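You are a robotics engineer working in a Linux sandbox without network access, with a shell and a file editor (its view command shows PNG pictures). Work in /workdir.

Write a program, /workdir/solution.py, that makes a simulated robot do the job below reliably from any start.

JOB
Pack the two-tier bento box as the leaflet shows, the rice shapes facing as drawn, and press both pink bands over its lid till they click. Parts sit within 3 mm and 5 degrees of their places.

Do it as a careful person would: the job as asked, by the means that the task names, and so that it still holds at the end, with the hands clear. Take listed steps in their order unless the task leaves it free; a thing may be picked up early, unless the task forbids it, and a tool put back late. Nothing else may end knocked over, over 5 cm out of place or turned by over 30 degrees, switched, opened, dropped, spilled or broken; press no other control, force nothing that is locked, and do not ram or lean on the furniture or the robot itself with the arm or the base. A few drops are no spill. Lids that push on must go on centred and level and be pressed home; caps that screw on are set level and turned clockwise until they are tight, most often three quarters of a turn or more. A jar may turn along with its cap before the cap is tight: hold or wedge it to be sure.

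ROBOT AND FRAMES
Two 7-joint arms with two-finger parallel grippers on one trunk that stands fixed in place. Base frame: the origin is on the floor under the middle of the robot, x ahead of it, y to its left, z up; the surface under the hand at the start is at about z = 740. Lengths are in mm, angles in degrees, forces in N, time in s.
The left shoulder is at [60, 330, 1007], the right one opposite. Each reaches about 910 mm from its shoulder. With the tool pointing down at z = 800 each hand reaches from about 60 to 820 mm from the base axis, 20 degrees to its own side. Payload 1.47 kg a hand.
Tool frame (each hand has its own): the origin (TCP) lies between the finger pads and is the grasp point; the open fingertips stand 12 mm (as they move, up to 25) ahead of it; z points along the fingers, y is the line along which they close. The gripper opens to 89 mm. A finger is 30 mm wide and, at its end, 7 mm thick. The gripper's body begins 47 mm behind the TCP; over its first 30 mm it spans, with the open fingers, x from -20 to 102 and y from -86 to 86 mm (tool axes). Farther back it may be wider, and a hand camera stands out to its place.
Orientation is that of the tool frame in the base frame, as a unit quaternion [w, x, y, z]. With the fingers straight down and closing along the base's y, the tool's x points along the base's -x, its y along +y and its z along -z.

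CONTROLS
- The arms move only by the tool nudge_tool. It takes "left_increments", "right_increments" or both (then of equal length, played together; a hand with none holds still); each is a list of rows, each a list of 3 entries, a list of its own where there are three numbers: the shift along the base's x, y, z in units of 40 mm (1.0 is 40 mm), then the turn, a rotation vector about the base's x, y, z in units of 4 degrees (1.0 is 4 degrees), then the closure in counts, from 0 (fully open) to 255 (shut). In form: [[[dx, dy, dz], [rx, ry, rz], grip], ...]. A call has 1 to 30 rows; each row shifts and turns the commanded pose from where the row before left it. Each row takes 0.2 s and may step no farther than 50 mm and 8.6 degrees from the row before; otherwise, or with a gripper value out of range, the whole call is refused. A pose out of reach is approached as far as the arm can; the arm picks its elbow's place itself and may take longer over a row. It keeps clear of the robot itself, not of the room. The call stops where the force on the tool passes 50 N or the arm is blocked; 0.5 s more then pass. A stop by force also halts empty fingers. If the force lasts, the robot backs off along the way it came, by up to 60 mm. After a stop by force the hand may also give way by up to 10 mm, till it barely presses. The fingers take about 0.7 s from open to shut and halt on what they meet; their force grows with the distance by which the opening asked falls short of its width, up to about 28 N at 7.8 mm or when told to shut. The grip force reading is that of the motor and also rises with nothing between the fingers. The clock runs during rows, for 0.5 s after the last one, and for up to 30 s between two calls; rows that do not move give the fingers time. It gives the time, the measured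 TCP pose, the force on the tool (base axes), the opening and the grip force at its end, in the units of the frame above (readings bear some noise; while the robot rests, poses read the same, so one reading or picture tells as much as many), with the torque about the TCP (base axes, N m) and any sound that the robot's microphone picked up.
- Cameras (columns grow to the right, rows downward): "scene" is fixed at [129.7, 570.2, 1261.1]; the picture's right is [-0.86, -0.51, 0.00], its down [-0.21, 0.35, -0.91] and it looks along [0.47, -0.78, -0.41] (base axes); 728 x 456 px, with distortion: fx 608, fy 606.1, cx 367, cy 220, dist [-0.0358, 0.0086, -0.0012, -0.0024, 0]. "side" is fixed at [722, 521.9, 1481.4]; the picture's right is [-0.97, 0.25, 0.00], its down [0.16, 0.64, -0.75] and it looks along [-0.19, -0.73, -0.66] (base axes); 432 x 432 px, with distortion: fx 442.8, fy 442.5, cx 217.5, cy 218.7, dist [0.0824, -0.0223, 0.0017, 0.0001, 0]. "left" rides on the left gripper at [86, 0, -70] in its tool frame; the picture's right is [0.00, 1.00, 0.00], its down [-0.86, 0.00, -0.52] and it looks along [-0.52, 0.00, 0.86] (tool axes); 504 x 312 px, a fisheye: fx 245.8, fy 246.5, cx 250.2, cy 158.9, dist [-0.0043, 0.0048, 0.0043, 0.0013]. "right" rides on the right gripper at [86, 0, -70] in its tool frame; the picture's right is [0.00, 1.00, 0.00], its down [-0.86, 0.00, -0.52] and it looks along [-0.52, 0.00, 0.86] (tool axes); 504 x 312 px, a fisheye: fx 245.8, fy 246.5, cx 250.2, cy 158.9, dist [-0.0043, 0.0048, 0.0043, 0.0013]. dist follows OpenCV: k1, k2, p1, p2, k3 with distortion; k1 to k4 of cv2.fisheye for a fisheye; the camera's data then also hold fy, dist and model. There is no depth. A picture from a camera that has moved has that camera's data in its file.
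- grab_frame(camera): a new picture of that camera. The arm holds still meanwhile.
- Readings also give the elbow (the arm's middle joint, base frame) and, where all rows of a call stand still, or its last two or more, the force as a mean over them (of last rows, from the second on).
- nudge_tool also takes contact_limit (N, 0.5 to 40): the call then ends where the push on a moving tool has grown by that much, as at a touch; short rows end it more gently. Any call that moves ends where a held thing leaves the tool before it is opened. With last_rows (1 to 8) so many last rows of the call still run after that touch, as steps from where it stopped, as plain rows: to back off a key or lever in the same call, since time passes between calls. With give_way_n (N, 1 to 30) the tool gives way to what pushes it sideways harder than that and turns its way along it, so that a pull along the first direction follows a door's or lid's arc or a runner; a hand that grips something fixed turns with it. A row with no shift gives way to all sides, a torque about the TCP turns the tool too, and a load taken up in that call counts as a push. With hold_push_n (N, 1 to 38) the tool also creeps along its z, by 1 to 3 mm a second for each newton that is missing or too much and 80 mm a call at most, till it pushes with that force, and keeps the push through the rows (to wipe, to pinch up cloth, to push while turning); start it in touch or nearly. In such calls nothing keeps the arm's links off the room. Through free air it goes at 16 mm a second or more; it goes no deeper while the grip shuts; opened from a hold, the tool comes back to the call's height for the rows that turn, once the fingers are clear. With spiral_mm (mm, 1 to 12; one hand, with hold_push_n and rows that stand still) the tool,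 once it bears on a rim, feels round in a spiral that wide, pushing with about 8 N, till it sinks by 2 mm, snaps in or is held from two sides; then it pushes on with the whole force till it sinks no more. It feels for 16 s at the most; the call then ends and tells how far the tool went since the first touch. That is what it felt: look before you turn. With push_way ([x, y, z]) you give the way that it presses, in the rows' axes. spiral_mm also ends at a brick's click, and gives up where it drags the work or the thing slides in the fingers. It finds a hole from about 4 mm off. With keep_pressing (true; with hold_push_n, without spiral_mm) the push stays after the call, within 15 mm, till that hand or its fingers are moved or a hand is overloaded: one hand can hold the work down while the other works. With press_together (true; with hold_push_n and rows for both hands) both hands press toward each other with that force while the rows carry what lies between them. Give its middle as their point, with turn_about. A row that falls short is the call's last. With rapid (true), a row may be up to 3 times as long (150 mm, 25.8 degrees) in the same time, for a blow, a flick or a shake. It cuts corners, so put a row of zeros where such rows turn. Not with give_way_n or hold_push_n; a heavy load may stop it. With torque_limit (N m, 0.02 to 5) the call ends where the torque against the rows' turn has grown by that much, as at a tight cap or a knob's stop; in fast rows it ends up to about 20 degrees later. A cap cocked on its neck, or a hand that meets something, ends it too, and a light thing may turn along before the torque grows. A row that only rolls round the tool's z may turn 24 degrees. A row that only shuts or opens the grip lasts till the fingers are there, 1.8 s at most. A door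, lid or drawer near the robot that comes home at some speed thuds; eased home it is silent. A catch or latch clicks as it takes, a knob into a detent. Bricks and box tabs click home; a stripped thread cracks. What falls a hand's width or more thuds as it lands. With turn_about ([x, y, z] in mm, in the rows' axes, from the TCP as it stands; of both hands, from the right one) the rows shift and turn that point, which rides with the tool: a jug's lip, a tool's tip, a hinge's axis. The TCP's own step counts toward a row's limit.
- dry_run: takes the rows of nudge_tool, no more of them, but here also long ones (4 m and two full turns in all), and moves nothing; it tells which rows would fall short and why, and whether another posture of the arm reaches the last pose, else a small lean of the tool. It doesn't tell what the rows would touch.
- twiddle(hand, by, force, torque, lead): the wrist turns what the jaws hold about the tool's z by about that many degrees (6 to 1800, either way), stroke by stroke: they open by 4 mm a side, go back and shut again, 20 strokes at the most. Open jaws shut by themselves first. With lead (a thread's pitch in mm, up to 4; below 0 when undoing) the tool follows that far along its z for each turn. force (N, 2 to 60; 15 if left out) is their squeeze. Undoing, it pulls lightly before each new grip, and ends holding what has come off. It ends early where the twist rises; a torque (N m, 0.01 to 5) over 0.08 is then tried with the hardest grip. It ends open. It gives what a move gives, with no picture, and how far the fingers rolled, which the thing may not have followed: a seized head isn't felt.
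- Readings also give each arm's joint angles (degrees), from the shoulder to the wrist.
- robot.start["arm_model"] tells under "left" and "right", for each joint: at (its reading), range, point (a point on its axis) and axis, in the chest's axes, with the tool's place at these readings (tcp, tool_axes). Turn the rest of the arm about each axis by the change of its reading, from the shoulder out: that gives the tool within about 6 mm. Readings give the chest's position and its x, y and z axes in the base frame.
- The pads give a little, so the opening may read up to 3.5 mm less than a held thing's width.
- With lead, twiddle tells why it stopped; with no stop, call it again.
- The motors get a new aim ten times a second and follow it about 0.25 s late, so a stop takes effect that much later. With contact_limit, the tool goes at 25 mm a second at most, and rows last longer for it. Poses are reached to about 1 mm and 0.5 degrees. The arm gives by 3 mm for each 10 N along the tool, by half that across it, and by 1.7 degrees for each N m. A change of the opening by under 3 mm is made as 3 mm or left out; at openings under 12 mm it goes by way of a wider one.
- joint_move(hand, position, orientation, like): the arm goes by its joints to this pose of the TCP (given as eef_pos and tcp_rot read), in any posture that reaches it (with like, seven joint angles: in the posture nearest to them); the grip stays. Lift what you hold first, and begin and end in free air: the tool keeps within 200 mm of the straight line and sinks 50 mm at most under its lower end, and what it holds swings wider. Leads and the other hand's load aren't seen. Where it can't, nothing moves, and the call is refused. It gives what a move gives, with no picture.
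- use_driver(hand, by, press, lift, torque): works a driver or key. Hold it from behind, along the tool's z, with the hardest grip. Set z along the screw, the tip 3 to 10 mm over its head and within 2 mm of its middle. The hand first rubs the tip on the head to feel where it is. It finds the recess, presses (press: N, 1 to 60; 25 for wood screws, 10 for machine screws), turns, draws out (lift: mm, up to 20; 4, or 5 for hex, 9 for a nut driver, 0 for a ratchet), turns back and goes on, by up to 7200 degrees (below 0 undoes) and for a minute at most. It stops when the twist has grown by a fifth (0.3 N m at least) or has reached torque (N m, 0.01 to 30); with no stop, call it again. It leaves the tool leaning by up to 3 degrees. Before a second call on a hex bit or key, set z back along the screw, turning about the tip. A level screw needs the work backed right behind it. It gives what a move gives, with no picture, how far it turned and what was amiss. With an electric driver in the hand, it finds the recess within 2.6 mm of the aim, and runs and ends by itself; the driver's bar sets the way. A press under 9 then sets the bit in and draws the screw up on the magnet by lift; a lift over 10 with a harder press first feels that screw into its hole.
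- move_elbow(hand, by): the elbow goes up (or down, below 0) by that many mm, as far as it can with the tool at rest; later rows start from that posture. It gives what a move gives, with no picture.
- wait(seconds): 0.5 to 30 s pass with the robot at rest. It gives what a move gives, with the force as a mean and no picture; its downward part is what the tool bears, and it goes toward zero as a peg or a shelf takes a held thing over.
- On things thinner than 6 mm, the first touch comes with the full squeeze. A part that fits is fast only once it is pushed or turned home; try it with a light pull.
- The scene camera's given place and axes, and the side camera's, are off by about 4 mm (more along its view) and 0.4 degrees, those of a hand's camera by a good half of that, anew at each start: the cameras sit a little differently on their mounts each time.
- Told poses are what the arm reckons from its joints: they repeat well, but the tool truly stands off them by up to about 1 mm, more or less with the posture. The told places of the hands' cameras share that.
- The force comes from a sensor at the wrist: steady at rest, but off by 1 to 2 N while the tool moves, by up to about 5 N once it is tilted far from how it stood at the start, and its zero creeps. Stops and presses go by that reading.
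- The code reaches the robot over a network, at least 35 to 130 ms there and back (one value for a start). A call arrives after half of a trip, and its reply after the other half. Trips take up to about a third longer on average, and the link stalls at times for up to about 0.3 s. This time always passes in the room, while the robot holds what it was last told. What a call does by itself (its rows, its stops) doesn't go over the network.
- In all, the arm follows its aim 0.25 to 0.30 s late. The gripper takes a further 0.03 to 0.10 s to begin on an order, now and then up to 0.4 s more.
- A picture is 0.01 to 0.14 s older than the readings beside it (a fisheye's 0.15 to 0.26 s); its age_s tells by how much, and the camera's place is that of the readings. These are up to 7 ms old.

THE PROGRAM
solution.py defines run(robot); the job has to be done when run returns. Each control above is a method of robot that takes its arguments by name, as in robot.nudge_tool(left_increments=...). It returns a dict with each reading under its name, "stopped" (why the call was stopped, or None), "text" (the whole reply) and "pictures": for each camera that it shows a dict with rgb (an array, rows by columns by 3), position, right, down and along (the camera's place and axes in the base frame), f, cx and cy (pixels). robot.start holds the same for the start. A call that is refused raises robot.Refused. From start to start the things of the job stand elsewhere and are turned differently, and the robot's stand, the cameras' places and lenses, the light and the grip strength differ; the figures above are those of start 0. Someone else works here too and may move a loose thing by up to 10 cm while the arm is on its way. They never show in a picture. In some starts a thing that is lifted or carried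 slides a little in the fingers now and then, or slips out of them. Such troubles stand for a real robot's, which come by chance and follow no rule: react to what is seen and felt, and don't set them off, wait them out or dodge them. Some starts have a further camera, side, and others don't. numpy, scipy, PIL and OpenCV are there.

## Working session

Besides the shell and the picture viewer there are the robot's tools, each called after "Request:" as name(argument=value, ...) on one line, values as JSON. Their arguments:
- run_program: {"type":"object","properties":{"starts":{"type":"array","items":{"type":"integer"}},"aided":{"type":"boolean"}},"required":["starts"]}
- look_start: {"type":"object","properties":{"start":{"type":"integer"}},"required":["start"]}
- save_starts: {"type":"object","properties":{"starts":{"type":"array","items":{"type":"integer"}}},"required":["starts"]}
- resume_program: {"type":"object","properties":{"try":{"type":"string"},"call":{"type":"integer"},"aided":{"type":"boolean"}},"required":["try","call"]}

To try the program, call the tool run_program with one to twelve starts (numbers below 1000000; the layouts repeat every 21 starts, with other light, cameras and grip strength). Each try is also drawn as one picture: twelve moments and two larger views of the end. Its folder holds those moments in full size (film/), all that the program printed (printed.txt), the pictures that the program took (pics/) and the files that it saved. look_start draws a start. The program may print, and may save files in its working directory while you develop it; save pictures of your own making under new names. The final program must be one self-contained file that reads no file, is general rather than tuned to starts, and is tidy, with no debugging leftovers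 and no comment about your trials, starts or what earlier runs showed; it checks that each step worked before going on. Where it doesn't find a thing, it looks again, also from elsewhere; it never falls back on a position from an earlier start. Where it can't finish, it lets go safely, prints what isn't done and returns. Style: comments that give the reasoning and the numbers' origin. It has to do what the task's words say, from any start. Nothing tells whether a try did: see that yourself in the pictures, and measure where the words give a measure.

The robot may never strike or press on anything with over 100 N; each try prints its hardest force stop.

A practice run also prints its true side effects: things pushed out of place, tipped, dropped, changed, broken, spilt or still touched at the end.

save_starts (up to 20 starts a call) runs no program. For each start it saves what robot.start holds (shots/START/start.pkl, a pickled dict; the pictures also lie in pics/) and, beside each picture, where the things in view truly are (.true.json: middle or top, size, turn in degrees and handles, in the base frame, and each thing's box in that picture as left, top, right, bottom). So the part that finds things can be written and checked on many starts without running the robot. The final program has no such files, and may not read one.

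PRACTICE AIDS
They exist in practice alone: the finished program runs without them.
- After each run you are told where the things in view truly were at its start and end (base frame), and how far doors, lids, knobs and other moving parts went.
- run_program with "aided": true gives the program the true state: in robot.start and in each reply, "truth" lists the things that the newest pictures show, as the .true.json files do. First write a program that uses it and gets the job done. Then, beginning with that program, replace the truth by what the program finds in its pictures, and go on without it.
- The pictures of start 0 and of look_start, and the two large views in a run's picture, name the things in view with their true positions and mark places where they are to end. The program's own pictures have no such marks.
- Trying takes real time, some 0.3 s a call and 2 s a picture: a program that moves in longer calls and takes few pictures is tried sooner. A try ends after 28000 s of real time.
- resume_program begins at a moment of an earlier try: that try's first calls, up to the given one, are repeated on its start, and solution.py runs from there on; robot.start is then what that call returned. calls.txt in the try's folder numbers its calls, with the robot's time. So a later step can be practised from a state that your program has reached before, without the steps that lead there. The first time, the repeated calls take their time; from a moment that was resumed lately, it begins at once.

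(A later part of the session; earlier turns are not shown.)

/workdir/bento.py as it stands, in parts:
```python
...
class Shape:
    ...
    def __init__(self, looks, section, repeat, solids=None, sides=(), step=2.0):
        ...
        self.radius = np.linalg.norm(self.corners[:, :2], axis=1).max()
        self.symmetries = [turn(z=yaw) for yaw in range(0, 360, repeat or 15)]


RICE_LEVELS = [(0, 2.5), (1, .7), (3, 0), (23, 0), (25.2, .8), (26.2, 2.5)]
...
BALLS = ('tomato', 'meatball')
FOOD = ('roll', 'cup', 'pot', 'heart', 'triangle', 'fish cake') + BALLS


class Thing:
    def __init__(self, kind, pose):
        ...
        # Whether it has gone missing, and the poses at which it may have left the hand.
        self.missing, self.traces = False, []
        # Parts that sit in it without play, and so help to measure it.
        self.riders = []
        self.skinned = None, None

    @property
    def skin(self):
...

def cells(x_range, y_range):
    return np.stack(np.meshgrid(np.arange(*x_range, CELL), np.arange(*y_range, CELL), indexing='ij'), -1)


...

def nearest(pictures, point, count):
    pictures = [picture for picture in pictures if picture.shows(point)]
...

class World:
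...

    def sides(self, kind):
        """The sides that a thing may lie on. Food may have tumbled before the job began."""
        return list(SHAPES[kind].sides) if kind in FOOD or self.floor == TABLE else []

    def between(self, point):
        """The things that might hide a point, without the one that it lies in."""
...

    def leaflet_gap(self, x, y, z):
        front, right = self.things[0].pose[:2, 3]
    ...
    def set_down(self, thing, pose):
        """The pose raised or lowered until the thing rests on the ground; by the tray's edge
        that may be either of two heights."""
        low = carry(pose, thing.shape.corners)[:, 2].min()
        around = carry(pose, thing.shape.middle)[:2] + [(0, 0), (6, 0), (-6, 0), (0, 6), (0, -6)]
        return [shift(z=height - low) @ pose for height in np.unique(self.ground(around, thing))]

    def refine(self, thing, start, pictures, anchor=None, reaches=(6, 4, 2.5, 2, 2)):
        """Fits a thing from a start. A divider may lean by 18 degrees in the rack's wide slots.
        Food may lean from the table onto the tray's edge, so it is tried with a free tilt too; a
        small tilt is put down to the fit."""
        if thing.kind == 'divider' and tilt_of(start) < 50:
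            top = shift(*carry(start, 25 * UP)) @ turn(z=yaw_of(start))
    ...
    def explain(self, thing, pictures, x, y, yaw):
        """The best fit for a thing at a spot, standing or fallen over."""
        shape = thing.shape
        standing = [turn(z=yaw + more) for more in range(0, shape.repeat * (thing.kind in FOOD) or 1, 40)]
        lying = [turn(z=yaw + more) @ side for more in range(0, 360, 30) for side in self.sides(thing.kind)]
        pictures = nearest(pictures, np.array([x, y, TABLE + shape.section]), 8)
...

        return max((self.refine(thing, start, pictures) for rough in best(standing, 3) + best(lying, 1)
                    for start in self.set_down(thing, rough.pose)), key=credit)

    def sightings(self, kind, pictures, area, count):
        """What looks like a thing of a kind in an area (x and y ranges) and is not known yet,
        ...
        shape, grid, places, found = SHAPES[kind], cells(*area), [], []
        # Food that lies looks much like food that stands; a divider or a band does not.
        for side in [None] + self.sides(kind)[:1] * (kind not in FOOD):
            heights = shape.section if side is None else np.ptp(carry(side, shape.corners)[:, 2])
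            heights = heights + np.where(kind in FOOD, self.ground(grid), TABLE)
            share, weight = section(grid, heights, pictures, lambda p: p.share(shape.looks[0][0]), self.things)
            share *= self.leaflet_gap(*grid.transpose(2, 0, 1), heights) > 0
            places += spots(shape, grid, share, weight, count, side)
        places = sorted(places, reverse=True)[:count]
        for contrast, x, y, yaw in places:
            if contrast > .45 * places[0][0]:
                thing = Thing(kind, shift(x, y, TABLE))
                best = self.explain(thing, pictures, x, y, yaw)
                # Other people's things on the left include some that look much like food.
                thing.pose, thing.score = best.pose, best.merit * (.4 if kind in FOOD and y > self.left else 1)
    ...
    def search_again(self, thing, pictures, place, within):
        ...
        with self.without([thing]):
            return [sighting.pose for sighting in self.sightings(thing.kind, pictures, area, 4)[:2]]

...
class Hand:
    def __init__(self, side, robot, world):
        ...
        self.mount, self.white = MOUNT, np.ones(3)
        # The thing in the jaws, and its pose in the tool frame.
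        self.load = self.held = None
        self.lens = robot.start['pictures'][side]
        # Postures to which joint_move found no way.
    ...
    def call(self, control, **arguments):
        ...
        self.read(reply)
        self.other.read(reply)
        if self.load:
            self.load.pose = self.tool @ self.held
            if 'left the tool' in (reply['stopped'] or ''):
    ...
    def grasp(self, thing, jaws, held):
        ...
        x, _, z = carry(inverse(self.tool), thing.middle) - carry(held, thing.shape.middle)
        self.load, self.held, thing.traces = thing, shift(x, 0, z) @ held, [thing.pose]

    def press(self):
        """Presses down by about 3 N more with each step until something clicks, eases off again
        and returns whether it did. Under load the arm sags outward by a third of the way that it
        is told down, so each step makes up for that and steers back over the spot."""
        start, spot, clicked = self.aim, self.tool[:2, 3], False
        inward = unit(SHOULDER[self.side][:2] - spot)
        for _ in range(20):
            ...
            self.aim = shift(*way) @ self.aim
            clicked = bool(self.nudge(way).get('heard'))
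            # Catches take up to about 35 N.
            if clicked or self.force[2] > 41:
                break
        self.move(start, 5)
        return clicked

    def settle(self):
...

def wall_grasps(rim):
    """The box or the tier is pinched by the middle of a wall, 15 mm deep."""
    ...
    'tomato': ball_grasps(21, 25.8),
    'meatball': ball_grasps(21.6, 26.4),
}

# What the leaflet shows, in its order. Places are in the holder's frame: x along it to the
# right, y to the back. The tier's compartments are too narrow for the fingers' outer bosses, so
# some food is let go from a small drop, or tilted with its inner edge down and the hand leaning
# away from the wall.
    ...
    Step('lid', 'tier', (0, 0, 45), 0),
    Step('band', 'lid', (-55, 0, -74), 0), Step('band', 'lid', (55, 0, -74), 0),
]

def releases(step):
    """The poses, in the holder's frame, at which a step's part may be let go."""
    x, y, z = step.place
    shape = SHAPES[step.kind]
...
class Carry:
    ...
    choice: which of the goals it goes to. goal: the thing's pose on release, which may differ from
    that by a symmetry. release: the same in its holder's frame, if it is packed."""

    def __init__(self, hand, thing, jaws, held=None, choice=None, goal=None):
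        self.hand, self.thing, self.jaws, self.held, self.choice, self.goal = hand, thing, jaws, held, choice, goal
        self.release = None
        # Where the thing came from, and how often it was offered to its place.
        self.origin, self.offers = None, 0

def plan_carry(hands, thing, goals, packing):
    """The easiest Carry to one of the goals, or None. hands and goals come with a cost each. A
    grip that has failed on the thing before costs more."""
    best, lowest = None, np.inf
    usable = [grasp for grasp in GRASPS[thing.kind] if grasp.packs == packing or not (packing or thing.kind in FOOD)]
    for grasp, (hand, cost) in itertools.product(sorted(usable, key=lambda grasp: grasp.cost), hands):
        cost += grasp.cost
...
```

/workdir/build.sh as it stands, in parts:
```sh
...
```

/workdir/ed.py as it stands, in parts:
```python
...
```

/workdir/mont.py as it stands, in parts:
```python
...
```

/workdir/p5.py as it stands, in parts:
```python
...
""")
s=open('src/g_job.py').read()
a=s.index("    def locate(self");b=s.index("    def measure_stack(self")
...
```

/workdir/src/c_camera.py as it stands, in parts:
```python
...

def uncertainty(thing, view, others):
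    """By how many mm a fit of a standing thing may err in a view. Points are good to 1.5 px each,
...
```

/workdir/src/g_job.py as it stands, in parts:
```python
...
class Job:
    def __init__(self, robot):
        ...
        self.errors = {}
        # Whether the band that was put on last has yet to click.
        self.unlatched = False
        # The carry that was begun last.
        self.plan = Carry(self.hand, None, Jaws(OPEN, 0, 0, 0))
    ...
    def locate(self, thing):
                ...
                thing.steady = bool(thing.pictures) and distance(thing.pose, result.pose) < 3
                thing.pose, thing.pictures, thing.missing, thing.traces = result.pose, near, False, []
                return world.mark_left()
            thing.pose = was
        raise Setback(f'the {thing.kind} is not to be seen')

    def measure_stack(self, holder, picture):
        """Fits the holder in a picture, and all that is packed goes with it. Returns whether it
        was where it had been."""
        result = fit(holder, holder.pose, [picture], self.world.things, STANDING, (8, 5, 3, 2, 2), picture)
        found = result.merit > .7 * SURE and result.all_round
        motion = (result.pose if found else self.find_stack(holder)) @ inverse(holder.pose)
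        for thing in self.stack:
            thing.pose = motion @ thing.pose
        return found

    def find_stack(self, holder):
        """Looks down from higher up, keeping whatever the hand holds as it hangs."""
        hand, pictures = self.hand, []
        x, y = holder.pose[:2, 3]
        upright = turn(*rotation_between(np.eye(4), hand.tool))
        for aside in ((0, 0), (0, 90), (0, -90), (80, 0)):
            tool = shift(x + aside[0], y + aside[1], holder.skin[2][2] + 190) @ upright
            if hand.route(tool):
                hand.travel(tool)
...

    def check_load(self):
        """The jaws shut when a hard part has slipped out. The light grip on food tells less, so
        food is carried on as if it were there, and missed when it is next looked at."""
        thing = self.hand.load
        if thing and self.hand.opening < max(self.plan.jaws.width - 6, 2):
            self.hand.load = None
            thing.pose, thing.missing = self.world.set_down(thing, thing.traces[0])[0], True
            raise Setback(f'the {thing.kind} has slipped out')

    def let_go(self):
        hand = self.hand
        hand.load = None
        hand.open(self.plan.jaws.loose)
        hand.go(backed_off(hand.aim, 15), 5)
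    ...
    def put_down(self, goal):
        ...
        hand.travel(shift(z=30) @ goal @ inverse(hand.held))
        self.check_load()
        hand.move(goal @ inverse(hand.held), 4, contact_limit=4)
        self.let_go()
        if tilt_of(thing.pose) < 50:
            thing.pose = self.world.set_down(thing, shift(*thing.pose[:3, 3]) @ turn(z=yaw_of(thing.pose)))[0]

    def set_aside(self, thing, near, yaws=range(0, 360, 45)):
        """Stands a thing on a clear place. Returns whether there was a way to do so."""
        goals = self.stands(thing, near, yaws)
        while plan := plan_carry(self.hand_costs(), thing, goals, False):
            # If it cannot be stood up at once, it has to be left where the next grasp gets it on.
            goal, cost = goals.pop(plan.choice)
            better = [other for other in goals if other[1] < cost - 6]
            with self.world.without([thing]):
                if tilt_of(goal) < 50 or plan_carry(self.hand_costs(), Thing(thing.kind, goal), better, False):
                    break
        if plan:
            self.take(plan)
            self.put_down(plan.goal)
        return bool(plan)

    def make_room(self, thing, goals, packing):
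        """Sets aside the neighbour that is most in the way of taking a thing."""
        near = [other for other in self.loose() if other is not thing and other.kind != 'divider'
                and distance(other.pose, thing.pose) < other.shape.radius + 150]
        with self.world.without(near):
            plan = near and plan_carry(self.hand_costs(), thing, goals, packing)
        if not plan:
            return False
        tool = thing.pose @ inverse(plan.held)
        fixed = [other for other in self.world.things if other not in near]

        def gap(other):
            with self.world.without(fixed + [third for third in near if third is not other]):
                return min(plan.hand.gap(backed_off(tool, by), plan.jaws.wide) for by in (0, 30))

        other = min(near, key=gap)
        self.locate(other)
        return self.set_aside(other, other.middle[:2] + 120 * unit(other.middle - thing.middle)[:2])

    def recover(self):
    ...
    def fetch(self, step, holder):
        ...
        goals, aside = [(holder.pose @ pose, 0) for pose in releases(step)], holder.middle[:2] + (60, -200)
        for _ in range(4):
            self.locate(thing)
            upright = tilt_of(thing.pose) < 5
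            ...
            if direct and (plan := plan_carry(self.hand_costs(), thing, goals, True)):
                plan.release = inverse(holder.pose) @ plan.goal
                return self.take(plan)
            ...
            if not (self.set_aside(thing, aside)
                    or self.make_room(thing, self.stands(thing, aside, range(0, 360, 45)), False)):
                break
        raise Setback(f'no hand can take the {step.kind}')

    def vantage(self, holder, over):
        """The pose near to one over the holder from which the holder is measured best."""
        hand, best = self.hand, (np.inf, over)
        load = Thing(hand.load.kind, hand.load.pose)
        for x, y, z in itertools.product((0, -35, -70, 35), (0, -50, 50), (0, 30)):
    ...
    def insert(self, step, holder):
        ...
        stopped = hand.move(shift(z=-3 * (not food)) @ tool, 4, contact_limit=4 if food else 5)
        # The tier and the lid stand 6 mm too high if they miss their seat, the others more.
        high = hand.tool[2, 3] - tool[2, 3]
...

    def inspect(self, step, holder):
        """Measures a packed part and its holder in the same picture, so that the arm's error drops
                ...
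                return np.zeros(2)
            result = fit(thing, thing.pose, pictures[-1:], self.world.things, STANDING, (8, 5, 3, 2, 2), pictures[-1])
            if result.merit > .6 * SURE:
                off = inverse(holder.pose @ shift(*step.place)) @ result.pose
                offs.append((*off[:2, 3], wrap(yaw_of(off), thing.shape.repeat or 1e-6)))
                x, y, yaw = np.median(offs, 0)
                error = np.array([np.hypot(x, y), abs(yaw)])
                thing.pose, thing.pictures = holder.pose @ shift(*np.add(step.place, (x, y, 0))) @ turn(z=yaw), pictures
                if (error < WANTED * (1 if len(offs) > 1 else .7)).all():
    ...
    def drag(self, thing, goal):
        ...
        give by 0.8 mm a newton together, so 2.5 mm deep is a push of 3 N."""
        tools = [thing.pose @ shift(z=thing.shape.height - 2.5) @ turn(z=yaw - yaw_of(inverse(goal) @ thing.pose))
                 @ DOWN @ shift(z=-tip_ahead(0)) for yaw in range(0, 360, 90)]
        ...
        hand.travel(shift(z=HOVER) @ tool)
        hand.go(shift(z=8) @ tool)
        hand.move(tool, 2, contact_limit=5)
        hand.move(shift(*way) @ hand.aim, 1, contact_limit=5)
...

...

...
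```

```bash
cd /workdir && export OMP_NUM_THREADS=1 && python - <<'E'
from rv import *
ims=[]
for r in('036_2','036_0'):
    R=Run(r);n=max(R.F);print([(t['name'],t['centre']) for t in R.F[n]['truth']][:16])
for r,n in(('036_2',162),('036_2',163),('036_0',157),('036_0',159)):
    R=Run(r);p=R.pic(n);th=R.things(n);lid=[t for t in th if t.kind=='lid'][0]
    lid.pose=fit(lid,lid.pose,[p],th,STANDING,(8,5,3,2,2),p).pose
    bs=[Thing('band',lid.pose@shift(55*s,0,-76)) for s in(-1,1)]
    for b in bs:
        b.pose=fit(b,b.pose,[p],[t for t in th if t.kind!='band'],STANDING,(8,5,3,2,2),p).pose;print(r,n,(inverse(lid.pose)@b.pose)[:3,3])
    ims.append(zoom(p,[lid]+bs,p.pixels(lid.middle),150,2,others=th))
mont(ims,2,'v/a.png')
E
```

```text
[('bento box', [341.0, -39.0, 762.0]), ('upper bento tier', [341.0, -39.0, 804.0]), ('bento lid', [341.0, -39.0, 843.0]), ('green divider', [341.0, -10.0, 805.0]), ('green divider', [340.0, -10.0, 760.0]), ('green divider', [342.0, -67.0, 760.0]), ('green divider', [341.0, -67.0, 805.0]), ('heart onigiri', [341.0, 19.0, 757.0]), ('heart onigiri', [341.0, -96.0, 757.0]), ('triangle onigiri', [339.0, -35.0, 757.0]), ('orange food cup', [361.0, 17.0, 799.0]), ('omelette roll', [363.0, -39.0, 802.0]), ('orange food cup', [320.0, 16.0, 799.0]), ('omelette roll', [319.0, -39.0, 802.0]), ('cherry tomato', [318.0, 18.0, 805.0]), ('meatball', [363.0, 17.0, 806.0])]
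[('bento box', [342.0, -40.0, 762.0]), ('upper bento tier', [343.0, -40.0, 804.0]), ('bento lid', [343.0, -40.0, 843.0]), ('green divider', [342.0, -12.0, 760.0]), ('green divider', [343.0, -69.0, 760.0]), ('green divider', [343.0, -11.0, 805.0]), ('green divider', [344.0, -68.0, 805.0]), ('heart onigiri', [343.0, -97.0, 757.0]), ('heart onigiri', [341.0, 17.0, 757.0]), ('triangle onigiri', [347.0, -40.0, 757.0]), ('orange food cup', [363.0, 17.0, 799.0]), ('omelette roll', [322.0, -40.0, 802.0]), ('orange food cup', [323.0, 16.0, 799.0]), ('omelette roll', [365.0, -39.0, 802.0]), ('cherry tomato', [322.0, 17.0, 805.0]), ('meatball', [364.0, 17.0, 805.0])]
036_2 162 [-55.3   0.6 -76. ]
036_2 162 [ 56.6   0.4 -76. ]
036_2 163 [-55.2   0.4 -76. ]
036_2 163 [ 57.3   0.6 -76. ]
036_0 157 [-54.5  -1.  -76. ]
036_0 157 [ 57.   -1.5 -76. ]
036_0 159 [-54.5  -0.3 -76. ]
036_0 159 [ 57.5  -0.6 -76. ]
```

View /workdir/v/a.png

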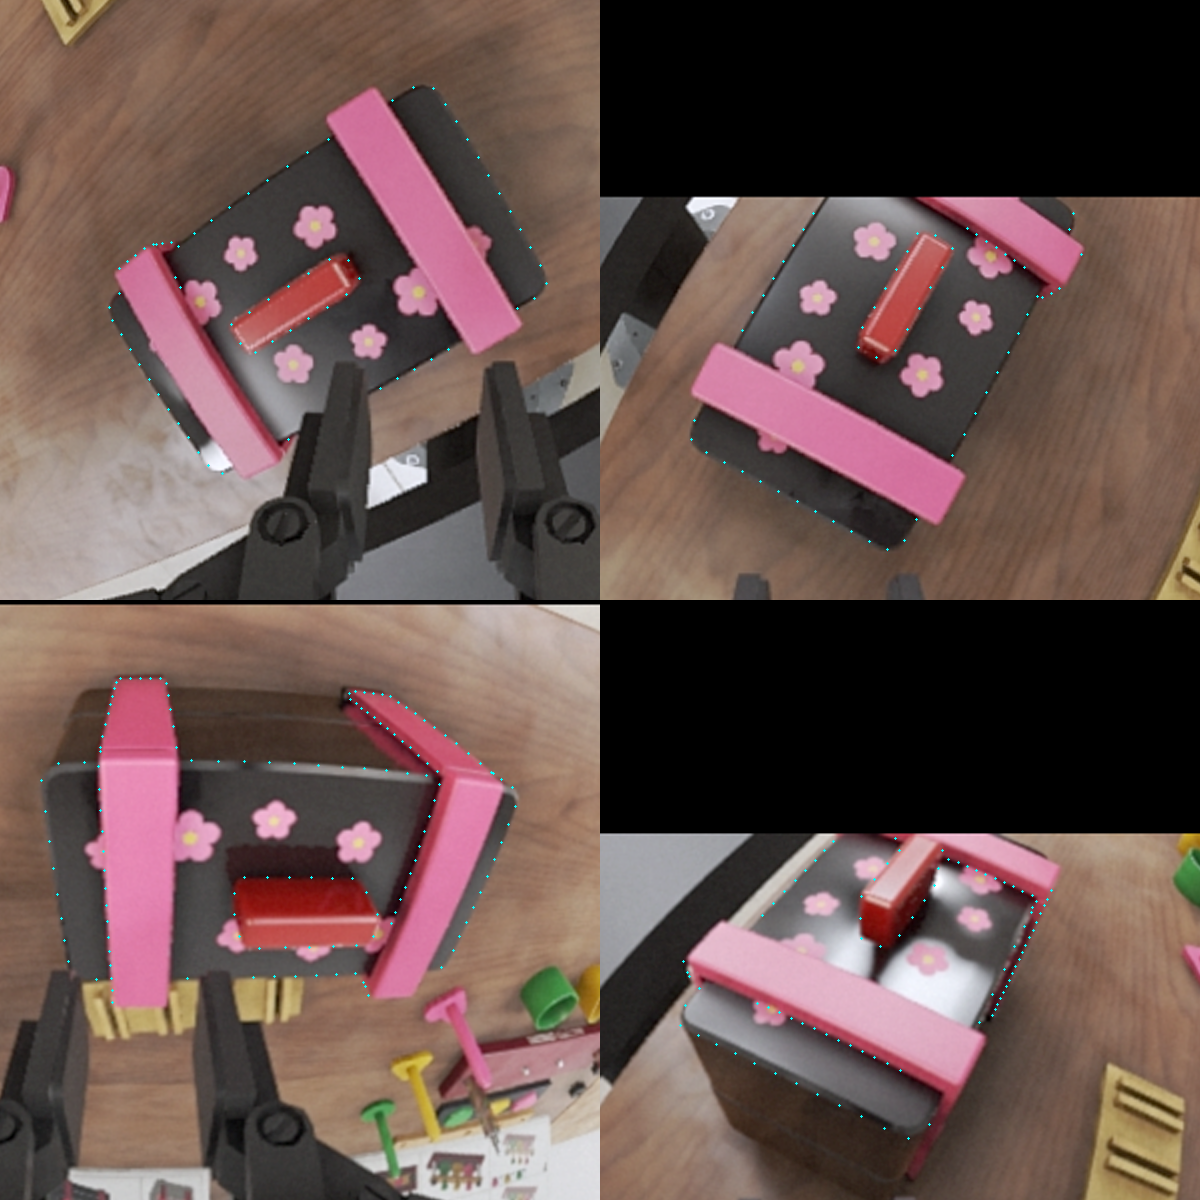

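```bash
cd /workdir && export OMP_NUM_THREADS=1 && python - <<'E'
from rv import *
ims=[]
g=np.stack(np.meshgrid(np.arange(-95,95.01,.125),np.arange(42,60,.25)),-1)
for r in('036_2','036_0','036_16','036_12'):
    R=Run(r);c=0
    for n in list(R.F)[16:-1]:
        th=R.things(n+1);b=[t for t in th if t.kind=='box'][0];eye=carry(inverse(b.pose),(R.F[n]['tool']@MOUNT)[:3,3])
        if abs(eye[0])<35 and 75<abs(eye[1])<160 and eye[2]<260 and c<3:
            p=R.pic(n);s=np.sign(eye[1]);c+=1
            px=p.pixels(carry(b.pose,np.dstack([g*(1,s),np.full(g.shape[:2],8)]))).astype(np.float32)
            v=(255*(np.clip(cv2.remap(p.rgb,px[...,0],px[...,1],cv2.INTER_CUBIC),0,255)/255)**.5).astype(np.uint8)[:,:,::-1].copy()
            for x in(-66,-44,44,66): v[-14:,int((x+95)*8)]=(255,255,0)
            cv2.putText(v,f'{r} {n} {eye.round()}',(600,66),0,.5,(0,255,255),1);ims.append(v)
mont(ims,1,'v/a.png')
E
```

```text
(no output)
```

View /workdir/v/a.png

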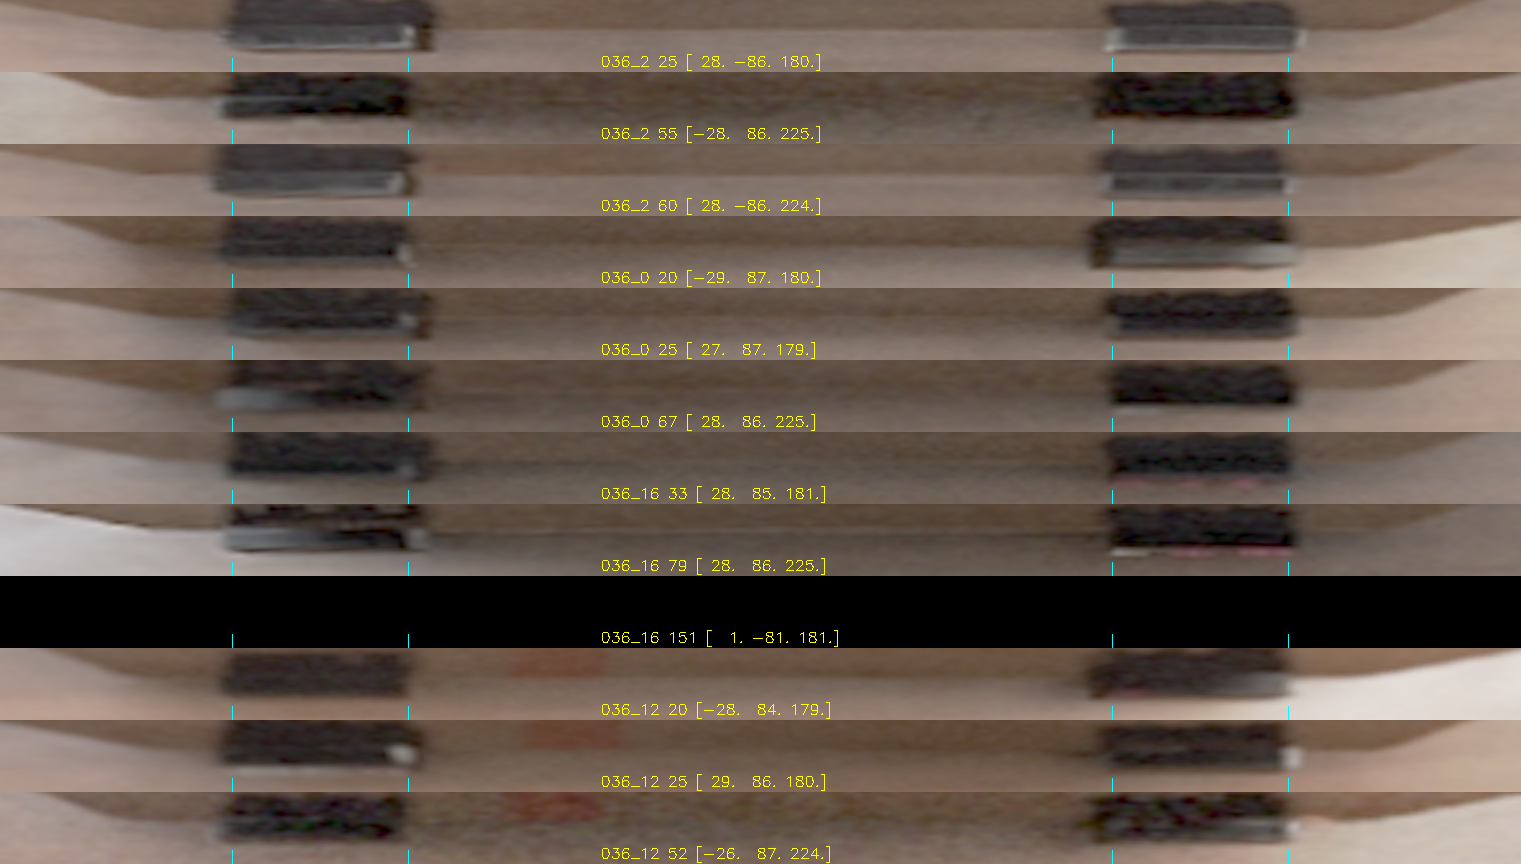

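```bash
cd /workdir && for d in runs/029_* runs/030_* runs/031_* runs/035_* runs/036_*; do [ -f $d/log.txt ] && echo "$(basename $d | sed s/start//) slips:$(grep -c 'left the tool' $d/log.txt) moved:$(grep -c 'has moved' $d/log.txt) dz: $(grep '  load' $d/log.txt | grep -oP 'err \[\K[^\]]*' | awk '{printf "%.0f ", $3}')"; done
```

```text
029_0 slips:1 moved:0 dz: 1 0 0 -0 0 0 0 -0 0 -1 -1 -0 -1 -1 -1 
029_12 slips:0 moved:0 dz: 0 0 -0 -0 -1 -0 1 -1 -1 -1 -1 -1 -4 -4 -3 -4 -4 -4 
029_16 slips:0 moved:0 dz: 1 -0 3 3 2 2 2 2 2 3 3 
029_19 slips:0 moved:0 dz: -0 -1 -1 -1 
030_0 slips:0 moved:0 dz: 1 -0 -1 -0 -0 0 0 -0 0 0 
030_12 slips:1 moved:0 dz: 0 0 -0 -0 0 -1 -0 1 0 -0 -0 0 -1 
030_16 slips:1 moved:2 dz: 0 -0 98 58 
030_19 slips:0 moved:0 dz: 1 -1 -0 -1 
031_0 slips:0 moved:0 dz: 1 -0 0 0 1 1 2 -0 
031_12 slips:1 moved:0 dz: 0 0 -0 0 -1 0 1 0 -0 -1 -1 -1 -0 
031_16 slips:2 moved:1 dz: 1 0 0 -1 -0 -1 -0 -1 0 -0 0 0 0 0 0 38 
031_19 slips:0 moved:1 dz: 0 -1 -0 -1 -0 -1 -1 -2 -1 -4 -1 -4 -4 -0 0 1 0 0 -0 -0 -1 
035_0 slips:0 moved:0 dz: -1 
035_1 slips:0 moved:0 dz: -0 
035_11 slips:0 moved:0 dz: -0 
035_12 slips:0 moved:0 dz: -0 
035_16 slips:0 moved:0 dz: -0 
035_19 slips:0 moved:0 dz: -1 
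035_2 slips:0 moved:0 dz: -0 
035_9 slips:2 moved:0 dz: 56 0 
036_0 slips:1 moved:1 dz: -0 -1 0 42 -1 -0 -0 -1 -1 -1 -2 0 1 0 0 0 
036_12 slips:1 moved:0 dz: 0 -1 -0 22 0 0 1 0 -0 -1 -1 -0 
036_16 slips:3 moved:1 dz: -0 0 0 -0 -0 0 -0 -0 -1 0 0 55 99 0 -0 -0 0 
036_2 slips:1 moved:0 dz: -0 -0 -1 0 -1 1 -1 0 -0 -1 -0 0 23 -0 -0 5 6 6 5 0 
```

```bash
cd /workdir && export OMP_NUM_THREADS=1 && cat > t8.py <<'E'
from rv import *
g=np.stack(np.meshgrid(np.arange(-14,14.01,.5),np.arange(-14,14.01,.5),indexing='ij'),-1)
m=np.hypot(g[...,0],g[...,1])<10
for r in sys.argv[1:]:
    R=Run(r);out={}
    for n in list(R.F)[12:-1]:
        eye=(R.F[n]['tool']@MOUNT)[:3,3]
        if any(k=='tier' and p[2,3]>770 for k,p in R.F[n]['things']): break
        for t in R.truth(n):
            d=eye-carry(t.pose,26*UP)
            if t.kind!='heart' or t.t['tilt']%180>3 or np.linalg.norm(d)>180 or angle_between(d,UP)>32 or t.pose[2,3]>755: continue
            p=R.pic(n);P=carry(t.pose,np.dstack([g,np.full(m.shape,26.)]))
            if not p.shows(P).all(): continue
            L=np.log(sample(p.rgb,p.pixels(P))[...,1]+8)
            G=lambda s:cv2.GaussianBlur(L,(0,0),s)
            out.setdefault(t.t['tilt'],[]).append(f"{np.linalg.norm(d):.0f}/{angle_between(d,UP):.0f}:{1000*(L-G(1))[m].std():.0f},{1000*(G(1)-G(2))[m].std():.0f},{1000*(G(2)-G(4))[m].std():.0f}")
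    for k,v in out.items(): print(r,k,*v[:9])
E
python t8.py 036_16 036_0 036_2 036_12
```

```text
036_16 0 151/0:16,23,32 139/12:19,26,34 161/20:16,24,31 165/31:11,17,21 151/0:16,23,28
036_16 180 151/0:9,15,26 161/21:8,14,26
036_0 0 162/30:15,20,26 164/18:19,25,29 151/1:20,25,29 162/21:18,24,40 164/31:17,25,31 151/1:15,19,23 151/1:20,25,34 162/21:16,19,28 162/21:15,19,22
036_2 0 151/0:30,34,39 141/12:32,32,37 161/21:33,33,36 164/31:20,27,30 151/0:29,30,33 151/0:32,35,40 161/20:25,28,32 162/21:22,22,34
036_12 0 150/1:19,27,34 122/24:30,34,36 160/20:20,27,32 164/31:12,20,28 151/0:19,27,31 150/0:19,26,32 161/21:10,15,27 161/21:13,17,23
```

```bash
cd /workdir && rm -rf src_036 && cp -r src src_036 && cat > p8.py <<'E'
from ed import sub
# ---- shapes
sub('b',"""        self.symmetries = [turn(z=yaw) for yaw in range(0, 360, repeat or 15)]
""","""        self.symmetries = [turn(z=yaw) for yaw in range(0, 360, repeat or 15)]
        self.upside_down = shift(z=self.height) @ turn(y=180)
""")
sub('b',"""FOOD = ('roll', 'cup', 'pot', 'heart', 'triangle', 'fish cake') + BALLS
""","""# These have the same outline either way up.
SLICES = ('heart', 'triangle', 'roll', 'fish cake')
FOOD = ('cup', 'pot') + SLICES + BALLS
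""")
sub('b',"""        self.missing, self.traces = False, []
""","""        self.missing, self.traces = False, []
        # Whether it has ever fallen, so that it may be any way up and on top of anything.
        self.fallen = False
        # Whether it may not be down on its seat.
        self.unseated = False
""")
# ---- camera
sub('c',"""def uncertainty(""",'''def mottle(picture, pose, finer_than):
    """How much the brightness varies, over less than so many mm, on a disc of 9 mm round a pose."""
    grid = np.stack(np.mgrid[-9:9.1:.5, -9:9.1:.5, :1], -1)[:, :, 0]
    green = np.log(sample(picture.rgb, picture.pixels(carry(pose, grid)))[..., 1] + 8)
    fine = cv2.GaussianBlur(green, (0, 0), .8) - cv2.GaussianBlur(green, (0, 0), 2 * finer_than)
    return fine[np.linalg.norm(grid, axis=2) < 9].std()


def ball_in_cup(thing, picture):
    """The pose of a ball in its cup, seen from above, or None. Cup and ball are of much the same
    colour, but an empty cup is plain (0.02 to 0.08, a ball 0.16 and more), and the ball's edge
    mirrors the cup's rim as a thin bright ring."""
    middle = thing.pose @ shift(z=13)
    if mottle(picture, middle, 5) < .115:
        return None
    green, angles = np.log(picture.rgb[..., 1] + 8), np.radians(np.arange(0, 360, 6))
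    centres = np.mgrid[-5.5:5.6:.25, -5.5:5.6:.25, :1].reshape(3, -1).T
    inner, ring, outer = (sample(green, picture.pixels(carry(
        middle, centres[:, None] + (thing.shape.radius + more) * np.c_[np.cos(angles), np.sin(angles), 0 * angles])))
        for more in (-1, .2, 1.4))
    ridge = (np.clip(ring - inner, -.3, .3) + np.clip(ring - outer, -.3, .3)).mean(1)
    return thing.pose @ shift(*centres[ridge.argmax()])


def uncertainty(''')
# ---- world
sub('d','''    def sides(self, kind):
        """The sides that a thing may lie on. Food may have tumbled before the job began."""
        return list(SHAPES[kind].sides) if kind in FOOD or self.floor == TABLE else []

''','')
sub('d','''def nearest(''','''def sides(thing):
    """The sides that a thing may lie on. Food may have tumbled before the job began."""
    if not thing.fallen:
        return list(thing.shape.sides) * (thing.kind in FOOD)
    return list(thing.shape.sides) + [turn(y=180)] * (thing.kind in ('cup', 'pot'))


def nearest(''')
sub('d','''    def leaflet_gap(''','''    def perch(self, thing, points):
        """By how much a thing's points have to be raised to lie on top of all that is under them."""
        low, high = points[:, :2].min(0) - 3, points[:, :2].max(0) + 3
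        tops = np.full(((high - low) // 3 + 1).astype(int), TABLE)
        for other in self.things:
            under, first, last = other.skin
            if other is not thing and (first[:2] < high).all() and (last[:2] > low).all():
                under = under[((under[:, :2] > low) & (under[:, :2] < high)).all(1)]
                np.maximum.at(tops, tuple(((under[:, :2] - low) // 3).astype(int).T), under[:, 2])
        return (tops[tuple(((points[:, :2] - low) // 3).astype(int).T)] - points[:, 2]).max()

    def leaflet_gap(''')
sub('d','''        that may be either of two heights."""
        low = carry(pose, thing.shape.corners)[:, 2].min()
        around = carry(pose, thing.shape.middle)[:2] + [(0, 0), (6, 0), (-6, 0), (0, 6), (0, -6)]
        return [shift(z=height - low) @ pose for height in np.unique(self.ground(around, thing))]
''','''        that may be either of two heights. What has fallen may also rest on other things."""
        low = carry(pose, thing.shape.corners)[:, 2].min()
        around = carry(pose, thing.shape.middle)[:2] + [(0, 0), (6, 0), (-6, 0), (0, 6), (0, -6)]
        rises = list(np.unique(self.ground(around, thing)) - low)
        if thing.fallen and (perch := self.perch(thing, carry(pose, thing.shape.skin))) not in rises:
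            rises.append(perch)
        return [shift(z=rise) @ pose for rise in rises]
''')
sub('d','''        Food may lean from the table onto the tray's edge, so it is tried with a free tilt too; a
        small tilt is put down to the fit."""
''','''        Food may lean from the table onto the tray's edge, so it is tried with a free tilt too; a
        small tilt is put down to the fit."""
''')
sub('d','''        """The best fit for a thing at a spot, standing or fallen over."""''','''        """The best fit for a thing at a spot: standing, lying or, if it fell among others, askew."""''')
sub('d',"for side in self.sides(thing.kind)]","for side in sides(thing)]")
sub('d','''        return max((self.refine(thing, start, pictures) for rough in best(standing, 3) + best(lying, 1)
                    for start in self.set_down(thing, rough.pose)), key=credit)

    def sightings(self, kind, pictures, area, count):''','''        roughs = best(standing, 3) + best(lying, 1 + 2 * thing.fallen)
        level = max((self.refine(thing, start, pictures) for rough in roughs
                     for start in self.set_down(thing, rough.pose)), key=credit)
        if not thing.fallen or self.gap(shift(z=12) @ level.pose, shape.bounds, (thing,), 10) >= 10:
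            return level
        askew = max((fit(thing, rough.pose, pictures, self.things, FREE, (12, 9, 9, 6, 4, 2.5, 2, 2))
                     for rough in roughs), key=lambda result: result.merit)
        return askew if askew.merit > 1.2 * level.merit else level

    def sightings(self, kind, pictures, area, count, fallen=False):''')
sub('d','''        # Food that lies looks much like food that stands; a divider or a band does not.
        for side in [None] + self.sides(kind)[:1] * (kind not in FOOD):
            heights = shape.section if side is None else np.ptp(carry(side, shape.corners)[:, 2])
            heights = heights + np.where(kind in FOOD, self.ground(grid), TABLE)
            share, weight = section(grid, heights, pictures, lambda p: p.share(shape.looks[0][0]), self.things)
''','''        floors = [self.ground(grid) if kind in FOOD or fallen and kind == 'divider' else TABLE]
        known = self.things
        if fallen:
            # It may lie on a rim or on the lid, or in front of things that are of another colour.
            floors += [TABLE + 45, TABLE + 90]
            known = [thing for thing in known if any({kind, thing.kind} <= set(alike) for alike in ALIKE + ([kind],))]
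        # Food that lies looks much like food that stands; a divider or a band does not.
        for side, floor in itertools.product([None] + list(shape.sides[:fallen and kind not in FOOD]), floors):
            heights = floor + (shape.section if side is None else np.ptp(carry(side, shape.corners)[:, 2]))
            share, weight = section(grid, heights, pictures, lambda p: p.share(shape.looks[0][0]), known)
''')
sub('d','''        places = sorted(places, reverse=True)[:count]
        for contrast, x, y, yaw in places:
            if contrast > .45 * places[0][0]:
                thing = Thing(kind, shift(x, y, TABLE))
''','''        places = sorted(places, reverse=True)[:count]
        for contrast, x, y, yaw in places:
            if contrast > .45 * places[0][0]:
                thing = Thing(kind, shift(x, y, TABLE))
                thing.fallen = fallen
''')
sub('d',"self.sightings(thing.kind, pictures, area, 4)[:2]]","self.sightings(thing.kind, pictures, area, 4, thing.fallen)[:2]]")
sub('d','''

def cells(''','''# Kinds of much the same colour.
ALIKE = (['box', 'tier', 'lid', 'tomato'], ['band', 'heart'], ['triangle', 'fish cake'], ['roll', 'rack'],
         ['cup', 'meatball'])


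def cells(''')
# ---- arm
sub('e','''        # The thing in the jaws, and its pose in the tool frame.
        self.load = self.held = None
''','''        # The thing in the jaws, its pose in the tool frame, and the opening at which it was gripped.
        self.load = self.held = self.gripped = None
        # Whether a catch was heard since the last grasp.
        self.clicked = False
''')
sub('e','''        self.other.read(reply)
''','''        self.other.read(reply)
        self.clicked |= any(sound in str(reply.get('heard')) for sound in ('snap', 'click'))
''')
sub('e','''        self.load, self.held, thing.traces = thing, shift(x, 0, z) @ held, [thing.pose]
''','''        self.load, self.held, thing.traces = thing, shift(x, 0, z) @ held, [thing.pose]
        self.gripped, self.clicked = self.opening, False

    def lost_load(self):
        """Without a hard part the jaws shut. Without food they close a little and stop squeezing."""
        closed_by = self.gripped - self.opening
        return closed_by > min(6, self.gripped / 2) or closed_by > .4 and self.squeeze < .5
''')
sub('e',"start, spot, clicked = self.aim, self.tool[:2, 3], False","start, spot, self.clicked = self.aim, self.tool[:2, 3], False")
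sub('e','''            clicked = bool(self.nudge(way).get('heard'))
            # Catches take up to about 35 N.
            if clicked or''','''            self.nudge(way)
            # Catches take up to about 35 N.
            if self.clicked or''')
sub('e',"        return clicked\n","        return self.clicked\n")
# ---- grasps
sub('f','''def wall_grasps(''','''def upturned(kind, standing):
    """A part's fetching grasps, for when it is upside down."""
    return laid(SHAPES[kind].upside_down, [grasp for grasp in standing if not grasp.packs])


def wall_grasps(''')
sub('f','''    'meatball': ball_grasps(21.6, 26.4),
}
''','''    'meatball': ball_grasps(21.6, 26.4),
}
GRASPS.update({kind: GRASPS[kind] + upturned(kind, GRASPS[kind]) for kind in SLICES})
GRASPS['cup'] += upturned('cup', fetching(11.5 * UP, (0,), Jaws(52, 34.5, 32.5, 46), (0,)))
GRASPS['pot'] += upturned('pot', fetching(18 * UP, (0,), Jaws(42, 26, 22.5, 36), (0, 4)))
''')
sub('f',"Step('band', 'lid', (-55, 0, -74), 0), Step('band', 'lid', (55, 0, -74), 0)","Step('band', 'lid', (-55.3, 0, -74), 0), Step('band', 'lid', (55.3, 0, -74), 0)")
sub('f','''    that by a symmetry. release: the same in its holder's frame, if it is packed."""''','''    that by a symmetry. If it is packed: the step, and release, the goal in the holder's frame."""''')
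sub('f',"        self.release = None\n","        self.step = self.release = None\n")
sub('f','''def plan_carry(hands, thing, goals, packing):
    """The easiest Carry to one of the goals, or None. hands and goals come with a cost each. A
    grip that has failed on the thing before costs more."""''','''def plan_carry(hands, thing, goals, packing):
    """The easiest Carry to one of the goals, or None. hands and goals come with a cost each. A
    grip that has failed on the thing before costs more. For what has fallen into a tight place,
    the jaws may come in with only 2.5 mm to spare on each side."""''')
sub('f','''    for grasp, (hand, cost) in itertools.product(sorted(''','''    usable += [grasp._replace(jaws=grasp.jaws._replace(wide=grasp.jaws.width + 5), cost=grasp.cost + 4)
               for grasp in usable if thing.fallen and grasp.jaws.wide > grasp.jaws.width]
    for grasp, (hand, cost) in itertools.product(sorted(''')
sub('f','''

def releases(''','''# Points on top of the hard parts at which the fingertips feel whether they are down.
FEEL = {'divider': [(0, -18, 33), (0, 18, 33)], 'tier': [(-72, -46, 51), (72, 46, 51)],
        'lid': [(-68, -32, 15), (68, 32, 15)], 'band': [(0, 0, 100)]}


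def releases(''')
# ---- job
sub('g','''        # Whether the band that was put on last has yet to click.
        self.unlatched = False
''','')
sub('g','''                thing.pose, thing.pictures, thing.missing, thing.traces = result.pose, near, False, []
                return world.mark_left()
            thing.pose = was
        raise Setback(f'the {thing.kind} is not to be seen')
''','''                thing.pose, thing.pictures, thing.missing, thing.traces = result.pose, near, False, []
                if thing.fallen and thing.kind in SLICES and self.is_reversed(thing, was):
                    thing.pose = thing.pose @ thing.shape.upside_down
                return world.mark_left()
            thing.pose = was
        raise Setback(f'the {thing.kind} is not to be seen')

    def is_reversed(self, thing, was):
        """Whether what was fitted as a slice's top is its foot. One that lies is taken to point as
        it was laid. A top has a pattern; the heart's is only rougher than its foot, so it is
        compared with the other heart."""
        if tilt_of(thing.pose) > 50:
            return thing.pose[:3, 2] @ was[:3, 2] < 0

        def pattern(which, finer_than):
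            top = which.pose @ shift(z=which.shape.height)
            return mottle(self.picture_of(top[:3, 3], 115), top, finer_than)

        if thing.kind != 'heart':
            return pattern(thing, 5) < .06
        twin, = (other for other in self.world.of('heart') if other is not thing)
        return pattern(thing, 1) < .75 * pattern(twin, 1)
''')
a=open('src/g_job.py').read()
i,j=a.index('    def check_load('),a.index('    def let_go(')
a=a[:i]+'''    def check_load(self):
        """A part that slips out over its place is taken to have fallen into it, until it is inspected."""
        thing, step = self.hand.load, self.plan.step
        if thing and self.hand.lost_load():
            self.hand.load, thing.fallen, thing.unseated = None, True, thing.kind in FEEL
            thing.traces = [thing.traces[0] if len(thing.traces) > 1 else thing.pose]
            if step and np.linalg.norm((thing.traces[0] - self.place_of(step))[:2, 3]) < 15:
                self.note_packed(step, thing)
            else:
                thing.pose, thing.missing = self.world.set_down(thing, thing.traces[0])[-1], True
            raise Setback(f'the {thing.kind} has slipped out')

'''+a[j:]
i,j=a.index('        # The tier and the lid stand 6 mm too high'),a.index('    def inspect(')
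a=a[:i]+'''        self.check_load()
        # A part may have slid down by some 6 mm in the jaws, and the tier and the lid stand as much
        # too high if they miss their seat. Which it was is felt later.
        high = hand.tool[2, 3] - tool[2, 3]
        if 'left the tool' in (stopped or '') or high > (9 if food else 14):
            raise Setback(f'the {step.kind} does not go in')
        thing.unseated |= not hand.press() if step.kind == 'band' else high > 2.5 and not food
        self.note_packed(step, thing)
        self.let_go()

    def place_of(self, step):
        return self.world.of(step.holder)[0].pose @ shift(*step.place)

    def note_packed(self, step, thing):
        thing.pose, self.done[step] = self.place_of(step), thing
        self.stack.append(thing)
        if step.kind == 'divider':
            self.world.of(step.holder)[0].riders.append(thing)
        if step.kind == 'cup':
            thing.shape = PACKED_CUP

    def unpack(self, step, holder):
        thing = self.done.pop(step)
        self.stack.remove(thing)
        thing.shape = SHAPES[thing.kind]
        if thing in holder.riders:
            holder.riders.remove(thing)

    def point_at(self, thing, spot):
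        """Brings the shut fingertips over a spot on a thing, and returns their pose on it."""
        tools = [spot @ turn(z=yaw) @ DOWN @ shift(aside, 0, -tip_ahead(0))
                 for aside in (0, -7, 7) for yaw in range(0, 360, 90)]
        tool = min(tools, key=lambda tool: difficulty(self.hand, tool, 0, thing, 1) + distance(tool, tools[0]))
        self.hand.open(0)
        self.hand.travel(shift(z=HOVER) @ tool, then=tool)
        return tool

    def press_home(self, thing):
        """Feels whether a part is down on its seat. A band is pressed on till it clicks."""
        for point in FEEL[thing.kind]:
            hand, tool = self.hand, self.point_at(thing, thing.pose @ shift(*point))
            hand.move(shift(z=-3) @ tool, 4, contact_limit=4)
            thing.unseated = hand.tool[2, 3] - tool[2, 3] > 3 or thing.kind == 'band' and not hand.press()
            hand.go(shift(z=HOVER) @ tool)
            if thing.unseated:
                break
        return not thing.unseated

'''+a[j:]
i,j=a.index('            result = fit(thing, thing.pose, pictures[-1:]'),a.index('                offs.append(')
a=a[:i]+'''            if step.kind in BALLS:
                pose = ball_in_cup(thing, pictures[-1])
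            else:
                result = fit(thing, thing.pose, pictures[-1:], self.stack, STANDING, (8, 5, 3, 2, 2), pictures[-1])
                pose = result.pose if result.merit > (1.2 if thing.fallen else .6) * SURE else None
            if pose is not None:
                off = inverse(self.place_of(step)) @ pose
'''+a[j:]
a=a.replace("thing.pose, thing.pictures = holder.pose @ shift(*np.add(step.place, (x, y, 0))) @ turn(z=yaw), pictures","thing.pose, thing.pictures = self.place_of(step) @ shift(x, y) @ turn(z=yaw), pictures")
i,j=a.index('        tools = [thing.pose @ shift(z=thing.shape.height - 2.5)'),a.index('        hand.go(shift(z=8) @ tool)')
a=a[:i]+'''        hand, way = self.hand, carry(goal, thing.shape.middle) - thing.middle
        tool = self.point_at(thing, shift(*thing.middle[:2], thing.skin[2][2] - 2.5) @ turn(z=yaw_of(goal)))
'''+a[j:]
a=a.replace("hand.move(shift(*way) @ hand.aim, 1, contact_limit=5)","hand.move(shift(*way[:2]) @ hand.aim, 1, contact_limit=5)").replace("        thing.pose = goal\n","        thing.pose, thing.pictures = shift(*way[:2]) @ thing.pose, []\n")
i,j=a.index('            if self.unlatched:'),a.index('    def finish(')
a=a[:i]+'''            thing, error = self.done[step], self.inspect(step, holder)
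            # What has clicked or has something in it is left alone.
            final = step.kind == 'band' and self.plan.hand.clicked or step.kind == 'cup' and any(
                other.place[:2] == step.place[:2] and other.kind in BALLS for other in self.done)
            near = error is not None and (correction == 3 or (error < WANTED).all())
            if final or near and (not thing.unseated or self.press_home(thing)):
                self.errors[step] = error
                return
            if error is None:
                self.unpack(step, holder)
                thing.missing = thing.fallen = True
                break
            if step.kind in ('roll', 'pot', 'fish cake') + BALLS:
                self.drag(thing, self.place_of(step))
            else:
                self.unpack(step, holder)
                self.fetch(step, holder)
        raise Setback(f'the {step.kind} is not in its place')

'''+a[j:]
open('src/g_job.py','w').write(a)
sub('g',"plan.release = inverse(holder.pose) @ plan.goal","plan.step, plan.release = step, inverse(holder.pose) @ plan.goal")
sub('g','''                    or self.make_room(thing, self.stands(thing, aside, range(0, 360, 45)), False)):
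                break
''','''                    or self.make_room(thing, self.stands(thing, aside, range(0, 360, 45)), False)):
                # Food that fell against a wall of the holder is slid to where the fingers fit.
                x, y, _ = carry(inverse(holder.pose), thing.middle)
                if thing.kind not in FOOD or abs(x) > 83 or abs(y) > 44:
                    break
                own = abs(x - step.place[0]) < 28
                self.drag(thing, holder.pose @ shift(57 * round(x / 57), .5 * own * step.place[1]))
''')
sub('g',"        for _ in range(4):\n            self.locate(thing)","        for _ in range(5):\n            self.locate(thing)")
sub('g',"if self.hand.load and self.plan.release is None:","if self.hand.load and self.plan.step is None:")
E
python p8.py && sh build.sh && python -c "import bento" && python - <<'E'
s=open('/workdir/t6.py').read()
s=s[:s.index("g=np.stack(np.meshgrid")].replace("def mottle(p,pose):","def mottle(p,pose): return bento.mottle(p,pose@shift(z=13),5)\ndef old(p,pose):")
import sys;sys.argv=['','036_0','036_2','036_12','036_16'];exec(s)
E
```

```text
tomato 0 [2 3 3 3 4 4 5 5 5 6 6 6 7 8 8 9]
tomato 1 [27 28 29 29 30 31 32 32 32 34 34 35 35 35 35 36 36 37 37 38 39 40 41 41]
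meatball 0 [ 3  3  3  4  4  4  4  5 10]
meatball 1 [20 22 23 23 23 23 23 24 24 24 24 25 25 25 25 25 26 26 26 26 27 27 27 27 28 28 28 28 28 28 28 29 29 29 29 29 29 30 30 30 30 30 30 30 30 31]
```

```bash
cd /workdir && export OMP_NUM_THREADS=1 && python - <<'E'
from ed import sub
sub('c',"(0.02 to 0.08, a ball 0.16 and more)","(a mottle of up to 0.1, a ball's 0.2 and more)")
sub('c',"< .115:","< .145:")
sub('z',"_wrap(Job,'drag'","_wrap(Job,'press_home',post=lambda r,j,t:_log(' FEEL',t.kind,r,_ts(t)))\n_wrap(Job,'is_reversed',post=lambda r,j,t,w:_log(' REVERSED',t.kind,r,np.round(_S.pop('mo',[]),3).tolist(),_ts(t)))\n_mo=mottle\ndef mottle(*a): r=_mo(*a);_S['mo']=_S.get('mo',[])[-1:]+[r];return r\n_wrap(Job,'drag'")
sub('z',"_m(),x)","_m() if t.kind not in BALLS else f\"mo{_S['mo'][-1]:.2f}\",x)")
E
sh build.sh
(timeout 300 python sim.py 3 2>&1 | tail -3 | cut -c1-200) & python - <<'E'
from rv import *
import time
R=Run('036_16')
for kind,far,near,pl in(('band',(157,158,159),(160,161),(341,39)),('heart',(53,54,55),(56,57),(392,-260)),('tomato',(109,110,111),(112,113),(554,-323))):
    j=job_at(R,far[0]);W=j.world;t=min(W.of(kind),key=lambda t:np.linalg.norm(t.pose[:2,3]-pl));t.fallen=True;t0=time.time()
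    ps=W.search_again(t,[R.pic(n) for n in far],pl,150);print(kind,[(p[:3,3],round(tilt_of(p))) for p in ps],round(time.time()-t0))
    t.pose=ps[0];r=W.explain(t,[R.pic(n) for n in near],*t.middle[:2],yaw_of(t.pose));print(r.pose[:3,3],yaw_of(r.pose),tilt_of(r.pose),r.merit,round(time.time()-t0))
E
wait
```

```text
    raise self._value
AttributeError: 'View' object has no attribute 'rgb'Traceback (most recent call last):
  File "<stdin>", line 6, in <module>
  File "/workdir/bento.py", line 921, in search_again
    return [sighting.pose for sighting in self.sightings(thing.kind, pictures, area, 4, thing.fallen)[:2]]
                                          ~~~~~~~~~~~~~~^^^^^^^^^^^^^^^^^^^^^^^^^^^^^^^^^^^^^^^^^^^^^
  File "/workdir/bento.py", line 894, in sightings
    share *= self.leaflet_gap(*grid.transpose(2, 0, 1), heights) > 0
             ~~~~~~~~~~~~~~~~^^^^^^^^^^^^^^^^^^^^^^^^^^^^^^^^^^^
  File "/workdir/bento.py", line 754, in leaflet_gap
    return np.maximum.reduce([.866 * (front - x) + .5 * (z - TABLE), right - y, z - 1005])
           ~~~~~~~~~~~~~~~~~^^^^^^^^^^^^^^^^^^^^^^^^^^^^^^^^^^^^^^^^^^^^^^^^^^^^^^^^^^^^^^
ValueError: setting an array element with a sequence. The requested array has an inhomogeneous shape after 1 dimensions. The detected shape was (3,) + inhomogeneous part.
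```

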